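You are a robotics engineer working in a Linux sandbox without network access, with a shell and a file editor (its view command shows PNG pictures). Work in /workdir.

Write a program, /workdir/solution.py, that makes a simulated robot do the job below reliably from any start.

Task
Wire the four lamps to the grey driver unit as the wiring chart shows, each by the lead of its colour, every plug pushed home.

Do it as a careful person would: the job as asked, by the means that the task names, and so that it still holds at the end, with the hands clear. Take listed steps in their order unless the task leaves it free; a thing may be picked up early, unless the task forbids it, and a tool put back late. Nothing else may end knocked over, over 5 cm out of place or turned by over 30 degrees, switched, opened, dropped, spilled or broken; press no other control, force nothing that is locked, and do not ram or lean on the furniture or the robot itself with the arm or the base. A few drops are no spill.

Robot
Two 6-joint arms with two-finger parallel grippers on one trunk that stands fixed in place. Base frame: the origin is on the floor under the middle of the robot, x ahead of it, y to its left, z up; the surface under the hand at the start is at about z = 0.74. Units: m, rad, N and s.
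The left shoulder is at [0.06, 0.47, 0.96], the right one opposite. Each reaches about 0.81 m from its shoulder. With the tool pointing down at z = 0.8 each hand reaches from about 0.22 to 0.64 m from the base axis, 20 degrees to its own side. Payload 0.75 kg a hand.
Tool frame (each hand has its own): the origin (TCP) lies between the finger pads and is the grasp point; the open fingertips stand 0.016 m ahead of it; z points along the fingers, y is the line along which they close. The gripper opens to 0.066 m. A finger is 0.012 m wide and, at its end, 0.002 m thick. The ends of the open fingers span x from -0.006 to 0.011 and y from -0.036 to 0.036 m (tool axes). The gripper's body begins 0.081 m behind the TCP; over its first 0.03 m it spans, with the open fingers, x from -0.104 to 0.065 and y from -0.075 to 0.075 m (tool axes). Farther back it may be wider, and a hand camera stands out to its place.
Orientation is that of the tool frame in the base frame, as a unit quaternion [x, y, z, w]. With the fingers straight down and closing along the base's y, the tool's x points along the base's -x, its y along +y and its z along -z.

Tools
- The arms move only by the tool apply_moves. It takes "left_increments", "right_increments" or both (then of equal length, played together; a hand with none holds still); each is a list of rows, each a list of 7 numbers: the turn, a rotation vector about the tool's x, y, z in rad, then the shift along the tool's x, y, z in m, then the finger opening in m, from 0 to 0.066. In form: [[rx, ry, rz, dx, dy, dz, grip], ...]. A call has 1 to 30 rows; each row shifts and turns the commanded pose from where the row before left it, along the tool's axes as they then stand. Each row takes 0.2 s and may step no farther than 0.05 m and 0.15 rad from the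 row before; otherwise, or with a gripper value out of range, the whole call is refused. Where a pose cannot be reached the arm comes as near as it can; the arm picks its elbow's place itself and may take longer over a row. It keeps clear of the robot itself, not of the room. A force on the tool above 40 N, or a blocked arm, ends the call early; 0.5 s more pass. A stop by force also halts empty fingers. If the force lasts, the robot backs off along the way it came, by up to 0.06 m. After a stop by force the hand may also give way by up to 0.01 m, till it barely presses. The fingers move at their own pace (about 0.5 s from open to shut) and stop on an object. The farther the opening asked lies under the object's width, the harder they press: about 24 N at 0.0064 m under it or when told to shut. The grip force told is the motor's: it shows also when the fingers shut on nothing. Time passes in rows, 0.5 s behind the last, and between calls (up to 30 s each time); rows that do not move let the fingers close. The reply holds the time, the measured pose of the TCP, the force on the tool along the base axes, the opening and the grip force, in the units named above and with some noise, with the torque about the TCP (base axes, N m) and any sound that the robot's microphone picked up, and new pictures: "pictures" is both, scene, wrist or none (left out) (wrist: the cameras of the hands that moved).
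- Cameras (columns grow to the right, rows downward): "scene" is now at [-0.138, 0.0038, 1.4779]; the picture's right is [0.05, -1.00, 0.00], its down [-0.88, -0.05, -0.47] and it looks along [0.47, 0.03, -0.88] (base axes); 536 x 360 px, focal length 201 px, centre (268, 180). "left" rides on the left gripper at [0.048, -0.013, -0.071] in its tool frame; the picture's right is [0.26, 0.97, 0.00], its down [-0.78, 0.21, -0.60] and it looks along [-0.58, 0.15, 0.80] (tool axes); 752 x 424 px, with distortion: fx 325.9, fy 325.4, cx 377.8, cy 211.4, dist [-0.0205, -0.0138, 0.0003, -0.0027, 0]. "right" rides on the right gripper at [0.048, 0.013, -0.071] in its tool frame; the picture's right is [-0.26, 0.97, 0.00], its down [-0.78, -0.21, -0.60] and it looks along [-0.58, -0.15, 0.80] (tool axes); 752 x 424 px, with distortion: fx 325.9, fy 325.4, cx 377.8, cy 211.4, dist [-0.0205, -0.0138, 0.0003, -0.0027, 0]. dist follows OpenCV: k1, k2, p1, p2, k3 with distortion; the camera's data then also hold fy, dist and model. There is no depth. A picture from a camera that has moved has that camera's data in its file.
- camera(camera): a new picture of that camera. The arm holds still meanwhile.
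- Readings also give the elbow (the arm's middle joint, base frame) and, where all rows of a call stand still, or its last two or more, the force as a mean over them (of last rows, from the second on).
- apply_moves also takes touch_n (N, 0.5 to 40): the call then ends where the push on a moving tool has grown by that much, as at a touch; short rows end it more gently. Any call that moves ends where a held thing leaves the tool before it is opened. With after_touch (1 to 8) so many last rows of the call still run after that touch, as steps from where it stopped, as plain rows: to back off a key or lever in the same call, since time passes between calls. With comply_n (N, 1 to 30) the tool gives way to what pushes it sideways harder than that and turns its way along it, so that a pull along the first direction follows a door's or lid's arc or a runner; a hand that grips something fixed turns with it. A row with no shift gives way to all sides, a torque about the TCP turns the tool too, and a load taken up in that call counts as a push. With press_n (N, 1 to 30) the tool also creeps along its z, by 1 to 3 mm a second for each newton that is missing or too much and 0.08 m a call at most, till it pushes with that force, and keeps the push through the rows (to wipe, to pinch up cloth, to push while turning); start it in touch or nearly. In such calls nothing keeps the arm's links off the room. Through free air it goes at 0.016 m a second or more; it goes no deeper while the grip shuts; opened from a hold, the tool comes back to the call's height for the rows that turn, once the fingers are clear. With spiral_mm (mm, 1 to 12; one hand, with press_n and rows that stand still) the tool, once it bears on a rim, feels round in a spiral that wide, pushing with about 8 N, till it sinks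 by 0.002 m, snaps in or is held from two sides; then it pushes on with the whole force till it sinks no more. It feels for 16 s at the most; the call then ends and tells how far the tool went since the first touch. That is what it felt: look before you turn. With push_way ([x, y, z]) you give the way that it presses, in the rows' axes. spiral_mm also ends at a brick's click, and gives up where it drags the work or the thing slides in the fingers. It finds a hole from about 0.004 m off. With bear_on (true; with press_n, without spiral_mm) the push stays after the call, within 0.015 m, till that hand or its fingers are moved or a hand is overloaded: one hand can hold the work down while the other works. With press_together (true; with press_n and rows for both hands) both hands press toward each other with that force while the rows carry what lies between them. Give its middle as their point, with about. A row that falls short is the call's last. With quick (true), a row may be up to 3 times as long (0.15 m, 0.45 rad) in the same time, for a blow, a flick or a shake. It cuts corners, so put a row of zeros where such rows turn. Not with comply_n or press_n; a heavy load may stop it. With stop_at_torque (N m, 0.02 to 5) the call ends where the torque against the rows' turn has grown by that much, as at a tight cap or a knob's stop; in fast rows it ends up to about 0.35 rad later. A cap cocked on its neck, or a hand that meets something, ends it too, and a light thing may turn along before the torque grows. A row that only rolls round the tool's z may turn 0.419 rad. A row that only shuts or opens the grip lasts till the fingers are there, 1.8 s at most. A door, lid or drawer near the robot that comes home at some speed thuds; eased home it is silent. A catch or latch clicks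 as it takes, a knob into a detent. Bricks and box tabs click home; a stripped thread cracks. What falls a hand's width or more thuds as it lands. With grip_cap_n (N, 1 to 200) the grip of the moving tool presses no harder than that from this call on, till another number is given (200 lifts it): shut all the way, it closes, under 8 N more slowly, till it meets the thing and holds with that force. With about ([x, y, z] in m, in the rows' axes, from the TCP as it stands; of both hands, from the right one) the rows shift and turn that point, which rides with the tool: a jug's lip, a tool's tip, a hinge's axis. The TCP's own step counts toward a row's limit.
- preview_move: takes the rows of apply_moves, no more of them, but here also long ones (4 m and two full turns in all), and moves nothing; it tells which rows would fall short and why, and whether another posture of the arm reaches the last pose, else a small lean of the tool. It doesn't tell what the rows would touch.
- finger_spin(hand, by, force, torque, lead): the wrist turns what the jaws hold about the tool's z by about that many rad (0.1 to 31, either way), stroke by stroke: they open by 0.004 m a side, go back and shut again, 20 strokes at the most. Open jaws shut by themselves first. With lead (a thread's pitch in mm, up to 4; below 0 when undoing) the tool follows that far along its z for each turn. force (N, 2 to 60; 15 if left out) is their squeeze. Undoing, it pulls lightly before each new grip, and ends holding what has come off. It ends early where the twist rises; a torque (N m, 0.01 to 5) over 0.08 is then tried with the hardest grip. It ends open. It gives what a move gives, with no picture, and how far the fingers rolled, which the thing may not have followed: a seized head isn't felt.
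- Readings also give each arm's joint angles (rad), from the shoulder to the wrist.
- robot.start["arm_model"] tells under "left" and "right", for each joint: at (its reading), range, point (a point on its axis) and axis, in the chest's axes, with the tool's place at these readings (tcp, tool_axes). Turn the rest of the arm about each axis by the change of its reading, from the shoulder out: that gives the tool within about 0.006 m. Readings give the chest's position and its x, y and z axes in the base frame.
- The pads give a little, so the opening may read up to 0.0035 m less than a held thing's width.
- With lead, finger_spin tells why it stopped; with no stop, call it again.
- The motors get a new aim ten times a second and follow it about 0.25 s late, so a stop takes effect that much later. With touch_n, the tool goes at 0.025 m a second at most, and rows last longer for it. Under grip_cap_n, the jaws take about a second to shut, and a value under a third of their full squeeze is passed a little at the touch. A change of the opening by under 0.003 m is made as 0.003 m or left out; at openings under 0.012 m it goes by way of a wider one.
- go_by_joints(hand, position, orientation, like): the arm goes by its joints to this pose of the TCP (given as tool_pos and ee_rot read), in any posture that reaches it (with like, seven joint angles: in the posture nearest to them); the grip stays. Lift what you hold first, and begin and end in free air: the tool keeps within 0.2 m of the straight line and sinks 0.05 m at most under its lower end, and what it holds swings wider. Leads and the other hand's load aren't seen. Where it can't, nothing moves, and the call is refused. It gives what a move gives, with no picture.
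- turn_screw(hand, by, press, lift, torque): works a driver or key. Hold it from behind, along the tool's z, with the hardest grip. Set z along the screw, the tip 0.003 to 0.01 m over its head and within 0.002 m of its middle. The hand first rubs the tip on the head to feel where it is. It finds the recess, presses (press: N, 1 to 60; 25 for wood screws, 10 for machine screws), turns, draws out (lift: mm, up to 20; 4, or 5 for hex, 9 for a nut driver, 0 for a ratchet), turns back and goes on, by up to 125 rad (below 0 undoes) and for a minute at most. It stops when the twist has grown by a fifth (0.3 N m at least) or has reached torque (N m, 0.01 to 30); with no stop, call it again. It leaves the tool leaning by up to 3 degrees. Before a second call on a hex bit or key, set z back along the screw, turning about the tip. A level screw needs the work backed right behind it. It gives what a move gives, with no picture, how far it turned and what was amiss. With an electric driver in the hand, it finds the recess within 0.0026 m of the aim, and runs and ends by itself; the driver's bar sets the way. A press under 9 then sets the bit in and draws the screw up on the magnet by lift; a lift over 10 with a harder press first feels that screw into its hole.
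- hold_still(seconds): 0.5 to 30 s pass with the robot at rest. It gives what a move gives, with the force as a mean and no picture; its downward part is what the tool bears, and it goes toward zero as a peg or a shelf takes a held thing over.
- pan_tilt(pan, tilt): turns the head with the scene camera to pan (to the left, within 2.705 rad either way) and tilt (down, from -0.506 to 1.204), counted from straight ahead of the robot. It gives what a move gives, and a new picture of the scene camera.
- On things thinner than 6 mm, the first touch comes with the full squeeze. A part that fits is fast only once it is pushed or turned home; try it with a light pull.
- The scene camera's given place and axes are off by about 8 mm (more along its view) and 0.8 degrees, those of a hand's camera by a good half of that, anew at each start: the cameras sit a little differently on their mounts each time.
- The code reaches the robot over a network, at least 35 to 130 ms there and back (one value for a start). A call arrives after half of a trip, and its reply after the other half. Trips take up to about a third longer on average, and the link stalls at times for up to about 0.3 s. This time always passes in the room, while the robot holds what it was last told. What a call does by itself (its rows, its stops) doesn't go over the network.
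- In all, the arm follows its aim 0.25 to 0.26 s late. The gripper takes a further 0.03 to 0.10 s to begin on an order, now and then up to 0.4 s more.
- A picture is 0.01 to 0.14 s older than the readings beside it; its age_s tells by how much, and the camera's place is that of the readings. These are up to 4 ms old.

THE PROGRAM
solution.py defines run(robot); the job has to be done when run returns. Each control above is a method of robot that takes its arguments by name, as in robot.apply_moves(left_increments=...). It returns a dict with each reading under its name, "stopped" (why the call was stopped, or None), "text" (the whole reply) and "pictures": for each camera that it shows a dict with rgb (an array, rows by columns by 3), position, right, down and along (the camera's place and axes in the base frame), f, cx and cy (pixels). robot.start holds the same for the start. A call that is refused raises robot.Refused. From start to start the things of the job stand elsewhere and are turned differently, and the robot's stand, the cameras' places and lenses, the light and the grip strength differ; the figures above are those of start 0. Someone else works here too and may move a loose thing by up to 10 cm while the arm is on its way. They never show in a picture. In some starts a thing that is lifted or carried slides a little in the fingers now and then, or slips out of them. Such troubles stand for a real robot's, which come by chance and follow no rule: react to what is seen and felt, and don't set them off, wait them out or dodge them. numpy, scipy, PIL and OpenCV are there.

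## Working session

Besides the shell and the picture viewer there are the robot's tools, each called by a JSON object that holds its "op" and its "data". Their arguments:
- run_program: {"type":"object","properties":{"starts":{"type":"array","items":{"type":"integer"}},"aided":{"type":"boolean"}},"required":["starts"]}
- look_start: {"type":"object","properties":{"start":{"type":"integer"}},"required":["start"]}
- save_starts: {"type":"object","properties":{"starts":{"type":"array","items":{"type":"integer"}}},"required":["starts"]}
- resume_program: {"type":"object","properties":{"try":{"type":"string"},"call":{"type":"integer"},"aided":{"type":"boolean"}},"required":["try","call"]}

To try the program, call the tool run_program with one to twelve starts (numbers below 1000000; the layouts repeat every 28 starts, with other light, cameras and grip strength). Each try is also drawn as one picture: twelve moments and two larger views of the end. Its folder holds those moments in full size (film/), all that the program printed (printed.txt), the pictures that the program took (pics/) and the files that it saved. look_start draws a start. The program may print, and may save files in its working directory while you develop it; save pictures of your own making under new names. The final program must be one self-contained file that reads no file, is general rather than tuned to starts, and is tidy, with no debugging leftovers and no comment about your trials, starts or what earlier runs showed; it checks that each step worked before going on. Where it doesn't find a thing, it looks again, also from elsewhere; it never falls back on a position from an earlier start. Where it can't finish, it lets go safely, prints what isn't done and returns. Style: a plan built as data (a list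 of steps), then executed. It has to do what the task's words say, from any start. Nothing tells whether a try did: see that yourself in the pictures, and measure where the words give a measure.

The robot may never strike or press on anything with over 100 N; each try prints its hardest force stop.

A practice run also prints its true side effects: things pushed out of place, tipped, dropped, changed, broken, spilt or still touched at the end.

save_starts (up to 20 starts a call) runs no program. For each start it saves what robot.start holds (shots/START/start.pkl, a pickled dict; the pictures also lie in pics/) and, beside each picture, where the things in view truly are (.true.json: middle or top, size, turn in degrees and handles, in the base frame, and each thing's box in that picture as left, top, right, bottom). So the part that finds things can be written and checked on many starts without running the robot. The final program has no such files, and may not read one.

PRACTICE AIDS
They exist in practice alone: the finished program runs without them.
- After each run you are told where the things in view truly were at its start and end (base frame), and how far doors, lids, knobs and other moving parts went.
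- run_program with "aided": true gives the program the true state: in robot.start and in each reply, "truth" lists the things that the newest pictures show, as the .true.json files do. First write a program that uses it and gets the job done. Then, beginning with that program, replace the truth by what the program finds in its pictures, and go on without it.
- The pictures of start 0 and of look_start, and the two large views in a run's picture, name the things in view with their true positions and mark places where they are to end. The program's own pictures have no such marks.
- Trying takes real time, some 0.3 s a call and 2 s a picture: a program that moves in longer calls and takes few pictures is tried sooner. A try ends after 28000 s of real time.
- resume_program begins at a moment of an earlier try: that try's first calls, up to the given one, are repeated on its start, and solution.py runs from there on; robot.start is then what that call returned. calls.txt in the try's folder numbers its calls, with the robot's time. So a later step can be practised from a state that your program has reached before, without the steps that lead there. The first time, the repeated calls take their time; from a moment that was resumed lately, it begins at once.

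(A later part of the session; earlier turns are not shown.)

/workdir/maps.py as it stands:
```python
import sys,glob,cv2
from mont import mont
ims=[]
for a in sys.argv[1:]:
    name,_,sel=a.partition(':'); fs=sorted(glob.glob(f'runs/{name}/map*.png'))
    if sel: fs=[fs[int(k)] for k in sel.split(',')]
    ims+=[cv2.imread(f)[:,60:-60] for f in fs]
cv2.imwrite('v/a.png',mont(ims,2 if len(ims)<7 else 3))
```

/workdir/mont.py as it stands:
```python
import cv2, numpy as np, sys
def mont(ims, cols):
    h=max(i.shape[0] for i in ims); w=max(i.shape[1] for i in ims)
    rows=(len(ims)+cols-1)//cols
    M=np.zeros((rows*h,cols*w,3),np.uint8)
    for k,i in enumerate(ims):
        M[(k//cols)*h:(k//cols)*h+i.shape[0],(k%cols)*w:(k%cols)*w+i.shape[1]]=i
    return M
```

{"op": "run_program", "data": {"starts": [72,73,74,75,76,77,78,79,80,82,86,88]}}

```text
start 72: the program ran to its end; ended at 593 s after 402 calls; force stops 0; side effects: none; picture: runs/023_start72/film.png
truly, at the start (base frame, m): blue lead middle [0.245, -0.119, 0.743]; blue plug middle [0.242, 0.074, 0.746], turned -135.0 degrees; blue plug middle [0.243, -0.312, 0.746], turned -53.0 degrees; red lead middle [0.263, 0.07, 0.743]; red plug middle [0.25, 0.262, 0.746], turned -107.0 degrees; red plug middle [0.268, -0.123, 0.746], turned -67.0 degrees; green lead middle [0.448, 0.0, 0.743]; green plug middle [0.456, 0.193, 0.746], turned -125.0 degrees; green plug middle [0.435, -0.192, 0.746], turned -50.0 degrees; yellow lead middle [0.376, -0.097, 0.743]; yellow plug middle [0.406, 0.094, 0.746], turned -144.0 degrees; yellow plug middle [0.342, -0.286, 0.746], turned -60.0 degrees; socket lid middle [0.522, -0.355, 0.794], turned to -0.0 degrees (shut 0.0, open 115.0);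 red sample socket middle [0.518, -0.355, 0.768], turned -90.0 degrees; brown mailer left inner wall middle [0.343, -0.377, 0.741], turned to 0.0 degrees (shut 90.0, open 0.0); frosted lens middle [0.378, 0.33, 0.746], turned -90.0 degrees
truly, at the end (base frame, m): blue lead middle [0.397, 0.075, 0.768]; blue plug middle [0.488, 0.185, 0.782], turned -77.0 degrees; blue plug middle [0.488, -0.033, 0.782], turned -98.0 degrees; red lead middle [0.382, 0.076, 0.762]; red plug middle [0.488, 0.115, 0.782], turned -152.0 degrees; red plug middle [0.488, 0.039, 0.782], turned -82.0 degrees; green lead middle [0.387, -0.138, 0.763]; green plug middle [0.487, -0.068, 0.782], turned 88.0 degrees; yellow lead middle [0.387, -0.071, 0.763]; yellow plug middle [0.487, 0.003, 0.782], turned -88.0 degrees; reflector middle [0.288, 0.385, 0.75], turned -90.0 degrees; brown mailer left wall top middle [0.343, -0.414, 0.741], turned to 0.0 degrees (shut 90.0, open 0.0); brown mailer left inner wall middle [0.343, -0.377, 0.741], turned to 0.0 degrees (shut 90.0, open 0.0); heat sink middle [0.398, 0.465, 0.763], turned -90.0 degrees; brown mailer left outer wall middle [0.343, -0.452, 0.741], turned to -0.0 degrees (shut 90.0, open 0.0); frosted lens middle [0.378, 0.33, 0.746], turned -90.0 degrees
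truly, parts that move: socket lid turns from 0 (shut) to 115 (open) degrees: -0 at the start, -0 to -0 on the way, -0 at the end; brown mailer left inner wall turns from 90 (shut) to 0 (open) degrees: 0 at the start, 0 to 0 on the way, 0 at the end; brown mailer left wall top turns from 90 (shut) to 0 (open) degrees: 0 at the start, 0 to 0 on the way, 0 at the end; brown mailer left outer wall turns from 90 (shut) to 0 (open) degrees: -0 at the start, -0 to -0 on the way, -0 at the end; brown mailer left front ear turns from 90 (shut) to 0 (open) degrees: -0 at the start, -0 to -0 on the way, -0 at the end

start 73: the program ran to its end; ended at 714 s after 448 calls; force stops 0; side effects: none; picture: runs/023_start73/film.png
truly, at the start (base frame, m): blue lead middle [0.235, -0.05, 0.743]; blue plug middle [0.226, 0.143, 0.746], turned -133.0 degrees; blue plug middle [0.24, -0.242, 0.746], turned -51.0 degrees; red lead middle [0.29, -0.048, 0.743]; red plug middle [0.291, 0.145, 0.746], turned -130.0 degrees; red plug middle [0.284, -0.241, 0.746], turned -52.0 degrees; green lead middle [0.338, 0.056, 0.743]; green plug middle [0.353, 0.249, 0.746], turned -126.0 degrees; green plug middle [0.32, -0.136, 0.746], turned -52.0 degrees; yellow lead middle [0.44, 0.073, 0.743]; yellow plug middle [0.469, 0.264, 0.746], turned -144.0 degrees; yellow plug middle [0.407, -0.117, 0.746], turned -59.0 degrees; frosted lens middle [0.378, 0.33, 0.746], turned -90.0 degrees; reflector middle [0.288, 0.385, 0.75], turned -90.0 degrees; brown mailer left inner wall middle [0.343, -0.377, 0.741], turned to 0.0 degrees (shut 90.0, open 0.0); socket lid middle [0.522, -0.355, 0.794], turned to -0.0 degrees (shut 0.0, open 115.0)
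truly, at the end (base frame, m): blue lead middle [0.347, 0.077, 0.753]; blue plug middle [0.487, 0.185, 0.782], turned 155.0 degrees; blue plug middle [0.264, -0.093, 0.746], turned -48.0 degrees; red lead middle [0.351, 0.006, 0.76]; red plug middle [0.487, 0.115, 0.782], turned -14.0 degrees; red plug middle [0.289, -0.17, 0.746], turned 9.0 degrees; green lead middle [0.387, -0.14, 0.764]; green plug middle [0.487, -0.068, 0.782], turned 86.0 degrees; green plug middle [0.488, -0.214, 0.782], turned -108.0 degrees; yellow lead middle [0.36, -0.023, 0.757]; yellow plug middle [0.487, 0.004, 0.782], turned 86.0 degrees; yellow plug middle [0.404, -0.146, 0.747], turned 57.0 degrees; reflector middle [0.288, 0.385, 0.75], turned -90.0 degrees; brown mailer left wall top middle [0.343, -0.414, 0.741], turned to 0.0 degrees (shut 90.0, open 0.0); brown mailer left inner wall middle [0.343, -0.377, 0.741], turned to 0.0 degrees (shut 90.0, open 0.0); brown mailer left front ear middle [0.256, -0.466, 0.741], turned to -0.0 degrees (shut 90.0, open 0.0)
truly, parts that move: brown mailer left inner wall turns from 90 (shut) to 0 (open) degrees: 0 at the start, 0 to 0 on the way, 0 at the end; socket lid turns from 0 (shut) to 115 (open) degrees: -0 at the start, -0 to -0 on the way, -0 at the end; brown mailer left wall top turns from 90 (shut) to 0 (open) degrees: 0 at the start, 0 to 0 on the way, 0 at the end; brown mailer left outer wall turns from 90 (shut) to 0 (open) degrees: -0 at the start, -0 to -0 on the way, -0 at the end; brown mailer left front ear turns from 90 (shut) to 0 (open) degrees: -0 at the start, -0 to -0 on the way, -0 at the end
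Could not wire the lamps: no loose plug is to be found where a hand can take it. Sockets without a plug pushed home: 3 A C

start 74: the program ran to its end; ended at 676 s after 444 calls; force stops 0; side effects: none; picture: runs/023_start74/film.png
truly, at the start (base frame, m): blue lead middle [0.24, -0.149, 0.743]; blue plug middle [0.26, -0.34, 0.746], turned -46.0 degrees; red lead middle [0.298, 0.03, 0.743]; red plug middle [0.303, 0.223, 0.746], turned -131.0 degrees; red plug middle [0.288, -0.163, 0.746], turned -53.0 degrees; green lead middle [0.386, -0.161, 0.743]; green plug middle [0.43, 0.027, 0.746], turned -134.0 degrees; green plug middle [0.338, -0.347, 0.746], turned -61.0 degrees; yellow lead middle [0.418, -0.01, 0.744]; yellow plug middle [0.447, 0.181, 0.746], turned -131.0 degrees; yellow plug middle [0.393, -0.201, 0.746], turned -60.0 degrees; socket lid middle [0.522, -0.405, 0.794], turned to -0.0 degrees (shut 0.0, open 115.0); red sample socket middle [0.518, -0.405, 0.768], turned -90.0 degrees; brown mailer left inner wall middle [0.343, -0.427, 0.741], turned to 0.0 degrees (shut 90.0, open 0.0); frosted lens middle [0.378, 0.28, 0.746], turned -90.0 degrees; brown mailer left wall top middle [0.343, -0.464, 0.741], turned to 0.0 degrees (shut 90.0, open 0.0)
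truly, at the end (base frame, m): blue lead middle [0.396, 0.026, 0.771]; blue plug middle [0.487, 0.135, 0.782], turned -32.0 degrees; blue plug middle [0.488, -0.083, 0.782], turned -102.0 degrees; red lead middle [0.382, 0.026, 0.763]; red plug middle [0.487, 0.065, 0.782], turned 59.0 degrees; red plug middle [0.487, -0.012, 0.782], turned 94.0 degrees; green lead middle [0.386, -0.192, 0.766]; yellow lead middle [0.387, -0.124, 0.766]; yellow plug middle [0.488, -0.047, 0.782], turned 97.0 degrees; reflector middle [0.288, 0.335, 0.75], turned -90.0 degrees; brown mailer left inner wall middle [0.343, -0.427, 0.741], turned to 0.0 degrees (shut 90.0, open 0.0); heat sink middle [0.398, 0.415, 0.763], turned -90.0 degrees; brown mailer left wall top middle [0.343, -0.464, 0.741], turned to 0.0 degrees (shut 90.0, open 0.0); led module middle [0.288, 0.505, 0.744], turned -90.0 degrees; brown mailer left outer wall middle [0.343, -0.502, 0.741], turned to -0.0 degrees (shut 90.0, open 0.0); brown mailer left front ear middle [0.256, -0.516, 0.741], turned to -0.0 degrees (shut 90.0, open 0.0)
truly, parts that move: socket lid turns from 0 (shut) to 115 (open) degrees: -0 at the start, -0 to -0 on the way, -0 at the end; brown mailer left inner wall turns from 90 (shut) to 0 (open) degrees: 0 at the start, 0 to 0 on the way, 0 at the end; brown mailer left wall top turns from 90 (shut) to 0 (open) degrees: 0 at the start, 0 to 0 on the way, 0 at the end; brown mailer left outer wall turns from 90 (shut) to 0 (open) degrees: -0 at the start, -0 to -0 on the way, -0 at the end; brown mailer left front ear turns from 90 (shut) to 0 (open) degrees: -0 at the start, -0 to -0 on the way, -0 at the end

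start 75: the program ran to its end; ended at 753 s after 516 calls; force stops 1, the hardest at 40 N; side effects: none; picture: runs/023_start75/film.png
truly, at the start (base frame, m): blue lead middle [0.233, -0.018, 0.743]; blue plug middle [0.227, 0.175, 0.746], turned -134.0 degrees; blue plug middle [0.235, -0.21, 0.746], turned -52.0 degrees; red lead middle [0.308, 0.009, 0.743]; red plug middle [0.296, 0.202, 0.746], turned -94.0 degrees; red plug middle [0.348, -0.18, 0.746], turned -58.0 degrees; green lead middle [0.34, 0.153, 0.743]; green plug middle [0.356, 0.345, 0.746], turned -128.0 degrees; green plug middle [0.319, -0.039, 0.746], turned -59.0 degrees; yellow lead middle [0.47, 0.0, 0.743]; yellow plug middle [0.424, 0.187, 0.746], turned -126.0 degrees; yellow plug middle [0.512, -0.188, 0.746], turned 33.0 degrees; socket lid middle [0.522, -0.255, 0.794], turned to -0.0 degrees (shut 0.0, open 115.0); brown mailer left inner wall middle [0.343, -0.277, 0.741], turned to 0.0 degrees (shut 90.0, open 0.0); red sample socket middle [0.518, -0.255, 0.768], turned -90.0 degrees; brown mailer left wall top middle [0.343, -0.314, 0.741], turned to 0.0 degrees (shut 90.0, open 0.0)
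truly, at the end (base frame, m): blue lead middle [0.397, 0.179, 0.77]; blue plug middle [0.487, 0.285, 0.782], turned -92.0 degrees; blue plug middle [0.487, 0.066, 0.782], turned 92.0 degrees; red lead middle [0.382, 0.171, 0.763]; red plug middle [0.487, 0.215, 0.782], turned -46.0 degrees; red plug middle [0.487, 0.139, 0.782], turned 136.0 degrees; green lead middle [0.387, -0.042, 0.762]; green plug middle [0.487, 0.031, 0.781], turned -139.0 degrees; green plug middle [0.488, -0.115, 0.782], turned 40.0 degrees; yellow lead middle [0.388, 0.027, 0.762]; yellow plug middle [0.487, 0.103, 0.782], turned -80.0 degrees; yellow plug middle [0.488, -0.045, 0.782], turned 81.0 degrees; brown mailer left outer wall middle [0.343, -0.352, 0.741], turned to -0.0 degrees (shut 90.0, open 0.0); brown mailer left front ear middle [0.256, -0.366, 0.741], turned to -0.0 degrees (shut 90.0, open 0.0); frosted lens middle [0.378, 0.43, 0.746], turned -90.0 degrees; reflector middle [0.288, 0.485, 0.75], turned -90.0 degrees
truly, parts that move: socket lid turns from 0 (shut) to 115 (open) degrees: -0 at the start, -0 to -0 on the way, -0 at the end; brown mailer left inner wall turns from 90 (shut) to 0 (open) degrees: 0 at the start, 0 to 0 on the way, 0 at the end; brown mailer left wall top turns from 90 (shut) to 0 (open) degrees: 0 at the start, 0 to 0 on the way, 0 at the end; brown mailer left front ear turns from 90 (shut) to 0 (open) degrees: -0 at the start, -0 to -0 on the way, -0 at the end; brown mailer left outer wall turns from 90 (shut) to 0 (open) degrees: -0 at the start, -0 to -0 on the way, -0 at the end; brown mailer front wall turns from 90 (shut) to 0 (open) degrees: 0 at the start, 0 to 0 on the way, 0 at the end; brown mailer left lid wing turns from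 90 (shut) to 0 (open) degrees: 0 at the start, 0 to 0 on the way, 0 at the end

start 76: the program ran to its end; ended at 594 s after 404 calls; force stops 0; side effects: none; picture: runs/023_start76/film.png
truly, at the start (base frame, m): blue lead middle [0.225, -0.035, 0.743]; blue plug middle [0.223, 0.158, 0.746], turned -135.0 degrees; red lead middle [0.332, -0.103, 0.744]; red plug middle [0.279, 0.083, 0.746], turned -112.0 degrees; red plug middle [0.393, -0.288, 0.747], turned 109.0 degrees; green lead middle [0.407, -0.104, 0.744]; green plug middle [0.449, 0.079, 0.746], turned -8.0 degrees; green plug middle [0.337, -0.282, 0.746], turned -88.0 degrees; yellow lead middle [0.414, -0.037, 0.743]; yellow plug middle [0.399, 0.155, 0.746], turned -149.0 degrees; yellow plug middle [0.431, -0.229, 0.746], turned -53.0 degrees; brown mailer left inner wall middle [0.343, -0.377, 0.741], turned to 0.0 degrees (shut 90.0, open 0.0); socket lid middle [0.522, -0.355, 0.794], turned to -0.0 degrees (shut 0.0, open 115.0); brown mailer left wall top middle [0.343, -0.414, 0.741], turned to 0.0 degrees (shut 90.0, open 0.0); red sample socket middle [0.518, -0.355, 0.768], turned -90.0 degrees; frosted lens middle [0.378, 0.33, 0.746], turned -90.0 degrees
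truly, at the end (base frame, m): blue lead middle [0.397, 0.075, 0.77]; blue plug middle [0.488, 0.185, 0.782], turned -51.0 degrees; blue plug middle [0.488, -0.033, 0.782], turned 91.0 degrees; red lead middle [0.419, 0.017, 0.775]; red plug middle [0.487, 0.114, 0.782], turned -87.0 degrees; red plug middle [0.487, 0.038, 0.783], turned 100.0 degrees; green lead middle [0.416, -0.097, 0.772]; green plug middle [0.488, -0.069, 0.782], turned 110.0 degrees; yellow lead middle [0.389, -0.076, 0.758]; yellow plug middle [0.487, 0.003, 0.782], turned 92.0 degrees; reflector middle [0.288, 0.385, 0.75], turned -90.0 degrees; brown mailer left wall top middle [0.343, -0.414, 0.741], turned to 0.0 degrees (shut 90.0, open 0.0); brown mailer left inner wall middle [0.343, -0.377, 0.741], turned to 0.0 degrees (shut 90.0, open 0.0); brown mailer left outer wall middle [0.343, -0.452, 0.741], turned to -0.0 degrees (shut 90.0, open 0.0); brown mailer left front ear middle [0.256, -0.466, 0.741], turned to -0.0 degrees (shut 90.0, open 0.0); heat sink middle [0.398, 0.465, 0.763], turned -90.0 degrees
truly, parts that move: brown mailer left inner wall turns from 90 (shut) to 0 (open) degrees: 0 at the start, 0 to 0 on the way, 0 at the end; socket lid turns from 0 (shut) to 115 (open) degrees: -0 at the start, -0 to -0 on the way, -0 at the end; brown mailer left wall top turns from 90 (shut) to 0 (open) degrees: 0 at the start, 0 to 0 on the way, 0 at the end; brown mailer left outer wall turns from 90 (shut) to 0 (open) degrees: -0 at the start, -0 to -0 on the way, -0 at the end; brown mailer left front ear turns from 90 (shut) to 0 (open) degrees: -0 at the start, -0 to -0 on the way, -0 at the end; brown mailer left back ear turns from 90 (shut) to 0 (open) degrees: 0 at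 the start, 0 to 0 on the way, 0 at the end

start 77: the program ran to its end; ended at 771 s after 504 calls; force stops 0; side effects: none; picture: runs/023_start77/film.png
truly, at the start (base frame, m): blue lead middle [0.262, 0.064, 0.743]; blue plug middle [0.299, 0.254, 0.746], turned -147.0 degrees; blue plug middle [0.221, -0.124, 0.746], turned -65.0 degrees; red lead middle [0.397, 0.062, 0.745]; red plug middle [0.375, 0.254, 0.746], turned -144.0 degrees; red plug middle [0.431, -0.127, 0.746], turned -54.0 degrees; green lead middle [0.376, 0.067, 0.743]; green plug middle [0.413, 0.256, 0.746], turned -134.0 degrees; green plug middle [0.335, -0.121, 0.746], turned -57.0 degrees; yellow lead middle [0.371, -0.064, 0.743]; yellow plug middle [0.403, 0.126, 0.746], turned -152.0 degrees; yellow plug middle [0.335, -0.254, 0.746], turned -60.0 degrees; frosted lens middle [0.378, 0.33, 0.746], turned -90.0 degrees; reflector middle [0.288, 0.385, 0.75], turned -90.0 degrees; brown mailer left inner wall middle [0.343, -0.377, 0.741], turned to 0.0 degrees (shut 90.0, open 0.0); socket lid middle [0.522, -0.355, 0.794], turned to -0.0 degrees (shut 0.0, open 115.0)
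truly, at the end (base frame, m): blue lead middle [0.396, 0.075, 0.77]; blue plug middle [0.488, 0.185, 0.782], turned 3.0 degrees; blue plug middle [0.488, -0.033, 0.782], turned -26.0 degrees; red lead middle [0.382, 0.076, 0.764]; red plug middle [0.488, 0.115, 0.782], turned -31.0 degrees; red plug middle [0.487, 0.038, 0.782], turned 94.0 degrees; green lead middle [0.387, -0.143, 0.763]; green plug middle [0.488, -0.069, 0.782], turned 118.0 degrees; green plug middle [0.488, -0.215, 0.782], turned -140.0 degrees; yellow lead middle [0.388, -0.075, 0.76]; yellow plug middle [0.487, 0.003, 0.782], turned -89.0 degrees; yellow plug middle [0.488, -0.145, 0.782], turned 73.0 degrees; reflector middle [0.288, 0.385, 0.75], turned -90.0 degrees; brown mailer left wall top middle [0.343, -0.414, 0.741], turned to 0.0 degrees (shut 90.0, open 0.0); brown mailer left inner wall middle [0.343, -0.377, 0.741], turned to 0.0 degrees (shut 90.0, open 0.0); brown mailer left outer wall middle [0.343, -0.452, 0.741], turned to -0.0 degrees (shut 90.0, open 0.0)
truly, parts that move: brown mailer left inner wall turns from 90 (shut) to 0 (open) degrees: 0 at the start, 0 to 0 on the way, 0 at the end; socket lid turns from 0 (shut) to 115 (open) degrees: -0 at the start, -0 to -0 on the way, -0 at the end; brown mailer left wall top turns from 90 (shut) to 0 (open) degrees: 0 at the start, 0 to 0 on the way, 0 at the end; brown mailer left outer wall turns from 90 (shut) to 0 (open) degrees: -0 at the start, -0 to -0 on the way, -0 at the end; brown mailer left front ear turns from 90 (shut) to 0 (open) degrees: -0 at the start, -0 to -0 on the way, -0 at the end

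start 78: the program ran to its end; ended at 649 s after 414 calls; force stops 0; side effects: none; picture: runs/023_start78/film.png
truly, at the start (base frame, m): blue lead middle [0.313, 0.23, 0.744]; blue plug middle [0.367, 0.411, 0.746], turned -170.0 degrees; blue plug middle [0.246, 0.052, 0.747], turned 69.0 degrees; red lead middle [0.273, 0.173, 0.743]; red plug middle [0.296, 0.363, 0.746], turned -151.0 degrees; red plug middle [0.262, -0.019, 0.746], turned -57.0 degrees; green lead middle [0.413, 0.056, 0.743]; green plug middle [0.37, 0.244, 0.746], turned -109.0 degrees; green plug middle [0.452, -0.133, 0.746], turned -35.0 degrees; yellow lead middle [0.455, 0.058, 0.743]; yellow plug middle [0.412, 0.246, 0.746], turned -123.0 degrees; yellow plug middle [0.492, -0.131, 0.746], turned -38.0 degrees; brown mailer left inner wall middle [0.343, -0.227, 0.741], turned to 0.0 degrees (shut 90.0, open 0.0); socket lid middle [0.522, -0.205, 0.794], turned to -0.0 degrees (shut 0.0, open 115.0); brown mailer left wall top middle [0.343, -0.264, 0.741], turned to 0.0 degrees (shut 90.0, open 0.0); red sample socket middle [0.518, -0.205, 0.768], turned -90.0 degrees
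truly, at the end (base frame, m): blue lead middle [0.398, 0.225, 0.765]; blue plug middle [0.487, 0.117, 0.782], turned -32.0 degrees; red lead middle [0.382, 0.225, 0.763]; red plug middle [0.487, 0.189, 0.782], turned -86.0 degrees; green lead middle [0.387, 0.008, 0.764]; green plug middle [0.487, 0.081, 0.782], turned -59.0 degrees; green plug middle [0.487, -0.065, 0.782], turned 161.0 degrees; yellow lead middle [0.388, 0.075, 0.761]; yellow plug middle [0.487, 0.153, 0.782], turned -140.0 degrees; yellow plug middle [0.487, 0.005, 0.782], turned 92.0 degrees; brown mailer middle [0.343, -0.43, 0.741], turned -90.0 degrees; brown mailer front wall middle [0.255, -0.43, 0.741], turned to 0.0 degrees (shut 90.0, open 0.0); brown mailer left front ear middle [0.256, -0.316, 0.741], turned to -0.0 degrees (shut 90.0, open 0.0); brown mailer left outer wall middle [0.343, -0.302, 0.741], turned to -0.0 degrees (shut 90.0, open 0.0); frosted lens middle [0.378, 0.48, 0.746], turned -90.0 degrees; reflector middle [0.288, 0.535, 0.75], turned -90.0 degrees
truly, parts that move: brown mailer left inner wall turns from 90 (shut) to 0 (open) degrees: 0 at the start, 0 to 0 on the way, 0 at the end; socket lid turns from 0 (shut) to 115 (open) degrees: -0 at the start, -0 to -0 on the way, -0 at the end; brown mailer left wall top turns from 90 (shut) to 0 (open) degrees: 0 at the start, 0 to 0 on the way, 0 at the end; brown mailer front wall turns from 90 (shut) to 0 (open) degrees: 0 at the start, 0 to 0 on the way, 0 at the end; brown mailer left front ear turns from 90 (shut) to 0 (open) degrees: -0 at the start, -0 to -0 on the way, -0 at the end; brown mailer left outer wall turns from 90 (shut) to 0 (open) degrees: -0 at the start, -0 to -0 on the way, -0 at the end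; brown mailer back wall turns from 90 (shut) to 0 (open) degrees: -0 at the start, -0 to -0 on the way, -0 at the end; brown mailer right front ear turns from 90 (shut) to 0 (open) degrees: -0 at the start, -0 to -0 on the way, -0 at the end

start 79: the program ran to its end; ended at 615 s after 402 calls; force stops 0; side effects: none; picture: runs/023_start79/film.png
truly, at the start (base frame, m): blue lead middle [0.216, -0.035, 0.743]; red lead middle [0.325, -0.157, 0.743]; red plug middle [0.29, 0.033, 0.746], turned -120.0 degrees; red plug middle [0.354, -0.347, 0.746], turned -41.0 degrees; green lead middle [0.428, -0.156, 0.744]; green plug middle [0.443, 0.036, 0.746], turned -24.0 degrees; green plug middle [0.408, -0.348, 0.746], turned -167.0 degrees; yellow lead middle [0.427, -0.129, 0.743]; yellow plug middle [0.392, 0.061, 0.746], turned -135.0 degrees; yellow plug middle [0.457, -0.319, 0.746], turned -40.0 degrees; frosted lens middle [0.378, 0.28, 0.746], turned -90.0 degrees; socket lid middle [0.522, -0.405, 0.794], turned to -0.0 degrees (shut 0.0, open 115.0); brown mailer left inner wall middle [0.343, -0.427, 0.741], turned to 0.0 degrees (shut 90.0, open 0.0); reflector middle [0.288, 0.335, 0.75], turned -90.0 degrees; red sample socket middle [0.518, -0.405, 0.768], turned -90.0 degrees; bezel middle [0.488, 0.315, 0.75], turned -90.0 degrees
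truly, at the end (base frame, m): blue lead middle [0.397, 0.026, 0.769]; blue plug middle [0.487, 0.135, 0.782], turned -46.0 degrees; blue plug middle [0.488, -0.083, 0.782], turned -102.0 degrees; red lead middle [0.382, 0.025, 0.763]; red plug middle [0.487, 0.065, 0.782], turned 13.0 degrees; red plug middle [0.487, -0.012, 0.782], turned 94.0 degrees; green lead middle [0.391, -0.174, 0.762]; green plug middle [0.488, -0.119, 0.782], turned 77.0 degrees; green plug middle [0.488, -0.265, 0.782], turned -107.0 degrees; yellow lead middle [0.392, -0.137, 0.761]; yellow plug middle [0.487, -0.047, 0.782], turned -59.0 degrees; heat sink middle [0.398, 0.415, 0.763], turned -90.0 degrees; reflector middle [0.288, 0.335, 0.75], turned -90.0 degrees; brown mailer left inner wall middle [0.343, -0.427, 0.741], turned to 0.0 degrees (shut 90.0, open 0.0); brown mailer left wall top middle [0.343, -0.464, 0.741], turned to 0.0 degrees (shut 90.0, open 0.0); led module middle [0.288, 0.505, 0.744], turned -90.0 degrees
truly, parts that move: socket lid turns from 0 (shut) to 115 (open) degrees: -0 at the start, -0 to -0 on the way, -0 at the end; brown mailer left inner wall turns from 90 (shut) to 0 (open) degrees: 0 at the start, 0 to 0 on the way, 0 at the end; brown mailer left wall top turns from 90 (shut) to 0 (open) degrees: 0 at the start, 0 to 0 on the way, 0 at the end; brown mailer left outer wall turns from 90 (shut) to 0 (open) degrees: -0 at the start, -0 to -0 on the way, -0 at the end; brown mailer left front ear turns from 90 (shut) to 0 (open) degrees: -0 at the start, -0 to -0 on the way, -0 at the end; brown mailer left back ear turns from 90 (shut) to 0 (open) degrees: 0 at the start, 0 to 0 on the way, 0 at the end

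start 80: the program ran to its end; ended at 797 s after 529 calls; force stops 0; side effects: none; picture: runs/023_start80/film.png
truly, at the start (base frame, m): blue lead middle [0.239, -0.07, 0.743]; blue plug middle [0.239, 0.123, 0.746], turned -136.0 degrees; blue plug middle [0.235, -0.262, 0.746], turned -54.0 degrees; red lead middle [0.391, -0.096, 0.743]; red plug middle [0.434, 0.092, 0.746], turned -129.0 degrees; red plug middle [0.345, -0.283, 0.746], turned -76.0 degrees; green lead middle [0.377, -0.018, 0.744]; green plug middle [0.319, 0.166, 0.746], turned -2.0 degrees; green plug middle [0.432, -0.203, 0.746], turned -149.0 degrees; yellow lead middle [0.42, 0.092, 0.744]; yellow plug middle [0.494, 0.272, 0.746], turned -156.0 degrees; yellow plug middle [0.395, -0.1, 0.747], turned 60.0 degrees; frosted lens middle [0.378, 0.33, 0.746], turned -90.0 degrees; reflector middle [0.288, 0.385, 0.75], turned -90.0 degrees; bezel middle [0.488, 0.365, 0.75], turned -90.0 degrees; brown mailer left inner wall middle [0.343, -0.377, 0.741], turned to 0.0 degrees (shut 90.0, open 0.0)
truly, at the end (base frame, m): blue lead middle [0.398, 0.075, 0.765]; blue plug middle [0.487, 0.185, 0.782], turned -8.0 degrees; blue plug middle [0.487, -0.033, 0.782], turned 92.0 degrees; red lead middle [0.429, 0.025, 0.759]; red plug middle [0.487, 0.114, 0.782], turned 105.0 degrees; red plug middle [0.487, 0.038, 0.783], turned 101.0 degrees; green lead middle [0.418, -0.101, 0.77]; green plug middle [0.488, -0.069, 0.782], turned 99.0 degrees; green plug middle [0.487, -0.214, 0.782], turned -168.0 degrees; yellow lead middle [0.39, -0.083, 0.76]; yellow plug middle [0.487, 0.003, 0.782], turned 86.0 degrees; yellow plug middle [0.487, -0.145, 0.782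], turned -133.0 degrees; reflector middle [0.288, 0.385, 0.75], turned -90.0 degrees; brown mailer left wall top middle [0.343, -0.414, 0.741], turned to 0.0 degrees (shut 90.0, open 0.0); brown mailer left inner wall middle [0.343, -0.377, 0.741], turned to 0.0 degrees (shut 90.0, open 0.0); heat sink middle [0.398, 0.465, 0.763], turned -90.0 degrees
truly, parts that move: brown mailer left inner wall turns from 90 (shut) to 0 (open) degrees: 0 at the start, 0 to 0 on the way, 0 at the end; brown mailer left wall top turns from 90 (shut) to 0 (open) degrees: 0 at the start, 0 to 0 on the way, 0 at the end; brown mailer left outer wall turns from 90 (shut) to 0 (open) degrees: -0 at the start, -0 to -0 on the way, -0 at the end; brown mailer left front ear turns from 90 (shut) to 0 (open) degrees: -0 at the start, -0 to -0 on the way, -0 at the end; socket lid turns from 0 (shut) to 115 (open) degrees: -0 at the start, -0 to -0 on the way, -0 at the end

start 82: the program ran to its end; ended at 637 s after 428 calls; force stops 0; side effects: none; picture: runs/023_start82/film.png
truly, at the start (base frame, m): blue lead middle [0.355, 0.052, 0.744]; blue plug middle [0.377, 0.244, 0.746], turned -136.0 degrees; blue plug middle [0.318, -0.138, 0.746], turned 21.0 degrees; red lead middle [0.29, -0.056, 0.743]; red plug middle [0.276, 0.136, 0.746], turned -126.0 degrees; red plug middle [0.299, -0.249, 0.746], turned -47.0 degrees; green lead middle [0.334, 0.034, 0.743]; green plug middle [0.312, 0.223, 0.746], turned 172.0 degrees; green plug middle [0.364, -0.151, 0.746], turned -24.0 degrees; yellow lead middle [0.47, -0.1, 0.743]; yellow plug middle [0.43, 0.088, 0.746], turned -123.0 degrees; yellow plug middle [0.511, -0.289, 0.746], turned 104.0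 degrees; frosted lens middle [0.378, 0.33, 0.746], turned -90.0 degrees; reflector middle [0.288, 0.385, 0.75], turned -90.0 degrees; bezel middle [0.488, 0.365, 0.75], turned -90.0 degrees; socket lid middle [0.522, -0.355, 0.794], turned to -0.0 degrees (shut 0.0, open 115.0)
truly, at the end (base frame, m): blue lead middle [0.399, 0.071, 0.761]; blue plug middle [0.487, 0.185, 0.782], turned 24.0 degrees; blue plug middle [0.487, -0.032, 0.782], turned -82.0 degrees; red lead middle [0.382, 0.073, 0.764]; red plug middle [0.487, 0.115, 0.782], turned 13.0 degrees; red plug middle [0.487, 0.038, 0.782], turned 97.0 degrees; green lead middle [0.387, -0.141, 0.764]; green plug middle [0.487, -0.068, 0.782], turned 88.0 degrees; yellow lead middle [0.417, -0.039, 0.771]; yellow plug middle [0.487, 0.002, 0.782], turned -88.0 degrees; reflector middle [0.288, 0.385, 0.75], turned -90.0 degrees; brown mailer left wall top middle [0.343, -0.414, 0.741], turned to 0.0 degrees (shut 90.0, open 0.0); brown mailer left inner wall middle [0.343, -0.377, 0.741], turned to 0.0 degrees (shut 90.0, open 0.0); heat sink middle [0.398, 0.465, 0.763], turned -90.0 degrees; brown mailer left outer wall middle [0.343, -0.452, 0.741], turned to -0.0 degrees (shut 90.0, open 0.0); brown mailer left front ear middle [0.256, -0.466, 0.741], turned to -0.0 degrees (shut 90.0, open 0.0)
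truly, parts that move: socket lid turns from 0 (shut) to 115 (open) degrees: -0 at the start, -0 to -0 on the way, -0 at the end; brown mailer left wall top turns from 90 (shut) to 0 (open) degrees: 0 at the start, 0 to 0 on the way, 0 at the end; brown mailer left inner wall turns from 90 (shut) to 0 (open) degrees: 0 at the start, 0 to 0 on the way, 0 at the end; brown mailer left outer wall turns from 90 (shut) to 0 (open) degrees: -0 at the start, -0 to -0 on the way, -0 at the end; brown mailer left front ear turns from 90 (shut) to 0 (open) degrees: -0 at the start, -0 to -0 on the way, -0 at the end

start 86: the program ran to its end; ended at 812 s after 550 calls; force stops 0; side effects: none; picture: runs/023_start86/film.png
truly, at the start (base frame, m): blue lead middle [0.327, 0.169, 0.743]; blue plug middle [0.336, 0.361, 0.746], turned -131.0 degrees; blue plug middle [0.317, -0.024, 0.746], turned -67.0 degrees; red lead middle [0.41, 0.171, 0.743]; red plug middle [0.379, 0.361, 0.746], turned -159.0 degrees; red plug middle [0.435, -0.018, 0.746], turned -76.0 degrees; green lead middle [0.341, 0.036, 0.743]; green plug middle [0.353, 0.228, 0.746], turned -132.0 degrees; green plug middle [0.323, -0.156, 0.746], turned -55.0 degrees; yellow lead middle [0.413, 0.047, 0.744]; yellow plug middle [0.443, 0.233, 0.746], turned 111.0 degrees; yellow plug middle [0.364, -0.139, 0.746], turned -18.0 degrees; frosted lens middle [0.378, 0.43, 0.746], turned -90.0 degrees; bezel middle [0.488, 0.465, 0.75], turned -90.0 degrees; reflector middle [0.288, 0.485, 0.75], turned -90.0 degrees; socket lid middle [0.522, -0.255, 0.794], turned to -0.0 degrees (shut 0.0, open 115.0)
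truly, at the end (base frame, m): blue lead middle [0.398, 0.176, 0.761]; blue plug middle [0.487, 0.067, 0.781], turned 14.0 degrees; red lead middle [0.386, 0.197, 0.761]; red plug middle [0.488, 0.139, 0.782], turned 89.0 degrees; green lead middle [0.387, -0.042, 0.764]; green plug middle [0.487, 0.031, 0.782], turned -55.0 degrees; green plug middle [0.488, -0.115, 0.782], turned -118.0 degrees; yellow lead middle [0.39, 0.025, 0.76]; yellow plug middle [0.487, 0.103, 0.782], turned -88.0 degrees; yellow plug middle [0.487, -0.046, 0.782], turned 120.0 degrees; brown mailer left front ear middle [0.256, -0.366, 0.741], turned to -0.0 degrees (shut 90.0, open 0.0); frosted lens middle [0.378, 0.43, 0.746], turned -90.0 degrees; brown mailer left outer wall middle [0.343, -0.352, 0.741], turned to -0.0 degrees (shut 90.0, open 0.0); reflector middle [0.288, 0.485, 0.75], turned -90.0 degrees; brown mailer middle [0.343, -0.48, 0.741], turned -90.0 degrees; brown mailer front wall middle [0.255, -0.48, 0.741], turned to 0.0 degrees (shut 90.0, open 0.0)
truly, parts that move: socket lid turns from 0 (shut) to 115 (open) degrees: -0 at the start, -0 to -0 on the way, -0 at the end; brown mailer left front ear turns from 90 (shut) to 0 (open) degrees: -0 at the start, -0 to -0 on the way, -0 at the end; brown mailer left outer wall turns from 90 (shut) to 0 (open) degrees: -0 at the start, -0 to -0 on the way, -0 at the end; brown mailer left wall top turns from 90 (shut) to 0 (open) degrees: 0 at the start, 0 to 0 on the way, 0 at the end; brown mailer front wall turns from 90 (shut) to 0 (open) degrees: 0 at the start, 0 to 0 on the way, 0 at the end; brown mailer left inner wall turns from 90 (shut) to 0 (open) degrees: 0 at the start, 0 to 0 on the way, 0 at the end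; brown mailer left back ear turns from 90 (shut) to 0 (open) degrees: 0 at the start, 0 to 0 on the way, 0 at the end

start 88: the program ran to its end; ended at 752 s after 509 calls; force stops 0; side effects: none; picture: runs/023_start88/film.png
truly, at the start (base frame, m): blue lead middle [0.301, 0.105, 0.743]; blue plug middle [0.28, 0.297, 0.746], turned -129.0 degrees; blue plug middle [0.318, -0.087, 0.746], turned -47.0 degrees; red lead middle [0.365, 0.113, 0.743]; red plug middle [0.35, 0.306, 0.746], turned -121.0 degrees; red plug middle [0.371, -0.079, 0.746], turned -61.0 degrees; green lead middle [0.378, -0.075, 0.743]; green plug middle [0.339, 0.114, 0.746], turned -89.0 degrees; green plug middle [0.431, -0.261, 0.746], turned -46.0 degrees; yellow lead middle [0.453, 0.131, 0.743]; yellow plug middle [0.457, 0.324, 0.746], turned -136.0 degrees; yellow plug middle [0.444, -0.062, 0.746], turned -52.0 degrees; brown mailer left inner wall middle [0.343, -0.327, 0.741], turned to 0.0 degrees (shut 90.0, open 0.0); frosted lens middle [0.378, 0.38, 0.746], turned -90.0 degrees; socket lid middle [0.522, -0.305, 0.794], turned to -0.0 degrees (shut 0.0, open 115.0); brown mailer left wall top middle [0.343, -0.364, 0.741], turned to 0.0 degrees (shut 90.0, open 0.0)
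truly, at the end (base frame, m): blue lead middle [0.397, 0.125, 0.769]; blue plug middle [0.487, 0.017, 0.782], turned 93.0 degrees; red lead middle [0.382, 0.124, 0.763]; red plug middle [0.487, 0.165, 0.783], turned -16.0 degrees; red plug middle [0.487, 0.089, 0.782], turned 162.0 degrees; green lead middle [0.387, -0.086, 0.764]; green plug middle [0.487, -0.019, 0.782], turned 14.0 degrees; green plug middle [0.487, -0.165, 0.782], turned -101.0 degrees; yellow lead middle [0.4, -0.008, 0.771]; yellow plug middle [0.488, -0.095, 0.782], turned -96.0 degrees; yellow plug middle [0.487, 0.052, 0.782], turned 37.0 degrees; reflector middle [0.288, 0.435, 0.75], turned -90.0 degrees; brown mailer left outer wall middle [0.343, -0.402, 0.741], turned to -0.0 degrees (shut 90.0, open 0.0); brown mailer left wall top middle [0.343, -0.364, 0.741], turned to 0.0 degrees (shut 90.0, open 0.0); brown mailer left front ear middle [0.256, -0.416, 0.741], turned to -0.0 degrees (shut 90.0, open 0.0); frosted lens middle [0.378, 0.38, 0.746], turned -90.0 degrees
truly, parts that move: brown mailer left inner wall turns from 90 (shut) to 0 (open) degrees: 0 at the start, 0 to 0 on the way, 0 at the end; socket lid turns from 0 (shut) to 115 (open) degrees: -0 at the start, -0 to -0 on the way, -0 at the end; brown mailer left wall top turns from 90 (shut) to 0 (open) degrees: 0 at the start, 0 to 0 on the way, 0 at the end; brown mailer left outer wall turns from 90 (shut) to 0 (open) degrees: -0 at the start, -0 to -0 on the way, -0 at the end; brown mailer left front ear turns from 90 (shut) to 0 (open) degrees: -0 at the start, -0 to -0 on the way, -0 at the end
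```

```bash
cd /workdir; python sum.py '023*' | grep -v -E "^\[[0-9]+\] [a-z][LR] [^:]*: (g1[0-9.]+ )?E snap@[0-9]+ \[[^]]*\]$" | cut -c1-220; python maps.py 023_start73
```

```text
== runs/023_start72
[352] bL t30 r24 w0 a-2 >1 s0 c2.6: E snap@17 [1 0.98 0.5] [1 0.99 0.4] [2 0.93 0.2] [A 0.99 -0.6] [B 0.98 -0.6] [C 0.99 -0.3] [D 0.94 -0.8] [3 0.99 -0.1] [4 0.99 -0.1]
[402] calls 402 real 1075 cpu 73 clock 593.2
== runs/023_start73
[296] bL t30 r24 w0 a-2 >1 s0 c22.6: E snap@20 [1 0.97 0.2] MISHAP no loose plug is to be found where a hand can take it [1 0.98 -0.1] [2 0.94 0.3] [A 0.00 -2.7] [B 0.95 -0.2] [C 0.00 0.0] [D 0.98 -1.5] [3 0.00 0.0] [4 0
[448] calls 448 real 1203 cpu 85 clock 713.5
== runs/023_start74
[354] bR t30 r0 w0 a-2 >C s0 c0.2: E snap@17 [C 0.98 -0.7] [1 0.98 0.5] [2 0.95 0.3] [A 0.99 -1.0] [B 0.97 -1.2] [C 0.98 -0.8] [D 0.99 -0.3] [3 0.98 0.2] [4 0.97 0.7]
[402] yR t30 r0 w0 a0 >B s-21 c0.0 press: miss@23/9.8 [B 0.98 -0.7] [1 0.97 0.4] [2 0.95 0.5] [A 0.99 -0.9] [B 0.98 -0.7] [C 0.99 -0.6] [D 0.99 -0.2] [3 0.98 0.2] [4 0.96 0.7]
[444] calls 444 real 1176 cpu 71 clock 675.9
== runs/023_start75
[302] bR t30 r-24 w0 a-2 >C s24 c4.5: E miss@17/1.1 d4.3 E miss@17/0.9 d0.1 E miss@17/0.3 d-0.0 E snap@17 [C 0.98 -0.9]
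[402] bR t30 r0 w24 a-117 >None s0 c7.2 set_aside: g1.8
[428] bL t30 r24 w0 a-2 >1 s0 c2.9: g13.7 E snap@17 [1 0.97 0.7] [1 0.97 0.6] [2 0.96 0.6] [A 0.97 -0.2] [B 0.98 -0.2] [C 0.97 -1.0] [D 0.99 -1.9] [3 0.98 0.2] [4 0.98 -0.3]
[476] gL t30 r0 w0 a0 >D s1 c0.0 press: STOP [D 0.97 -0.7] [1 0.97 0.7] [2 0.94 0.6] [A 0.98 -0.4] [B 0.98 -0.3] [C 0.97 -1.0] [D 0.98 -0.8] [3 0.97 0.2] [4 0.97 -0.4]
[516] calls 516 real 1326 cpu 77 clock 753.2
== runs/023_start76
[352] bL t20 r24 w0 a-2 >1 s0 c2.8: g14.1 E snap@20 [1 0.99 0.7] [1 0.97 0.6] [2 0.94 0.1] [A 0.99 -0.3] [B 0.98 -0.5] [C 0.99 -0.4] [D 0.99 -0.5] [3 0.98 0.4] [4 0.98 -0.1]
[404] calls 404 real 1165 cpu 74 clock 593.9
== runs/023_start77
[186] yR t30 r0 w-8 a-141 >None s0 c7.2 set_aside: g2.3
[297] gL t30 r0 w-32 a-63 >None s0 c6.2 set_aside: g1.9
[439] bR t30 r0 w0 a0 >C s-1 c0.0 press: miss@23/10.2 [C 0.98 -0.9]
[462] gR t30 r0 w0 a0 >D s-17 c0.0 press: miss@23/9.8 [D 0.99 -0.5] [1 0.99 0.3] [2 0.95 0.3] [A 0.99 -0.7] [B 0.99 -0.3] [C 0.99 -0.5] [D 0.99 -0.3] [3 0.98 -0.1] [4 0.97 -0.2]
[504] calls 504 real 1336 cpu 78 clock 771.3
== runs/023_start78
[57] yR t20 r24 w0 a-6 >3 s12 c3.9: FAIL the fingers do not get down beside the plug
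[363] rL t30 r0 w0 a-2 >2 s0 c1.2: E snap@17 [2 0.93 0.5] [1 0.99 0.4] [2 0.95 0.4] [A 0.98 -0.5] [B 0.96 -0.3] [C 0.99 -0.8] [D 0.99 -0.3] [3 0.98 -0.5] [4 0.98 0.1]
[414] calls 414 real 1126 cpu 72 clock 648.8
== runs/023_start79
[351] bR t30 r-12 w0 a-2 >C s0 c0.7: E snap@17 [C 0.99 -0.3] [1 0.98 0.5] [2 0.94 0.5] [A 0.98 -0.9] [B 0.98 -0.5] [C 0.98 -0.2] [D 0.99 -0.3] [3 0.98 0.3] [4 0.98 0.4]
[402] calls 402 real 1124 cpu 72 clock 615.0
== runs/023_start80
[63] yL t20 r-24 w0 a-6 >B s-12 c4.9: FAIL the fingers do not get down beside the plug
[159] yL t30 r-24 w0 a-2 >B s-12 c5.5: FAIL the fingers do not get down beside the plug
[177] yL t30 r0 w-16 a-43 >None s0 c7.1 set_aside: g2.3
[288] gR t20 r0 w0 a-45 >None s0 c6.5 set_aside: g2.9
[437] bL t30 r24 w0 a-2 >1 s0 c2.6: E snap@20 [1 0.96 1.0] [1 0.97 1.0] [2 0.95 0.1] [A 0.99 -0.8] [B 0.99 -0.0] [C 0.99 -0.5] [D 0.97 -1.9] [3 0.98 0.4] [4 0.96 0.4]
[487] gR t30 r0 w0 a0 >D s-17 c0.0 press: miss@23/9.1 [D 0.98 -0.3] [1 0.97 0.6] [2 0.94 0.1] [A 0.99 -0.8] [B 0.98 -0.1] [C 0.99 -0.5] [D 0.98 -0.4] [3 0.98 0.3] [4 0.96 0.4]
[529] calls 529 real 1378 cpu 89 clock 796.6
== runs/023_start82
[106] yR t30 r0 w16 a-123 >None s0 c7.1 set_aside: g2.4
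[377] rL t20 r12 w15 a-2 >2 s0 c1.7: E snap@17 [2 0.94 0.6] [1 0.98 0.9] [2 0.94 0.5] [A 0.99 -0.8] [B 0.99 -0.6] [C 0.99 -1.1] [D 0.97 -0.8] [3 0.99 -0.1] [4 0.98 0.2]
[428] calls 428 real 1153 cpu 75 clock 637.3
== runs/023_start86
[141] rL t30 r0 w0 a-6 >None s0 c4.8 set_aside:
[211] rL t30 r12 w0 a-2 >A s0 c7.6: FAIL the fingers do not get down beside the plug
[287] rL t20 r0 w-24 a-178 >None s0 c9.6 set_aside: g2.4
[469] bL t30 r0 w0 a0 >C s-1 c0.0 press: miss@23/8.9 [C 0.98 -1.4] [1 0.98 0.1] [2 0.96 -0.1] [A 0.98 -0.4] [B 0.98 -0.3] [C 0.99 -1.3] [D 0.99 0.1] [3 0.96 -2.0] [4 0.97 0.0]
[508] yR t30 r0 w0 a0 >3 s-5 c0.0 press: miss@23/12.8 [3 0.98 0.2] [1 0.98 0.0] [2 0.96 -0.3] [A 0.99 -0.4] [B 0.99 -0.4] [C 0.98 -1.4] [D 0.99 0.0] [3 0.97 0.3] [4 0.98 0.1]
[550] calls 550 real 1376 cpu 82 clock 812.2
== runs/023_start88
[105] yL t10 r-12 w0 a-2 >None s0 c6.5 set_aside:
[134] yR t20 r0 w-32 a-43 >None s0 c7.3 set_aside: g0.0 FAIL the fingers do not hold the plug or its cable al
[319] gR t30 r0 w-8 a-45 >None s0 c6.4 set_aside: g2.6
[346] gR t30 r0 w8 a-142 >None s0 c7.5 set_aside: g2.2
[458] bL t30 r0 w0 a-2 >1 s0 c0.4: E snap@20 [1 0.99 0.6] [1 0.99 0.5] [2 0.95 0.6] [A 0.99 -0.4] [B 0.98 -1.1] [C 0.99 -0.7] [D 0.98 -0.1] [3 0.98 -0.1] [4 0.98 0.3]
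[509] calls 509 real 1366 cpu 85 clock 752.3
```

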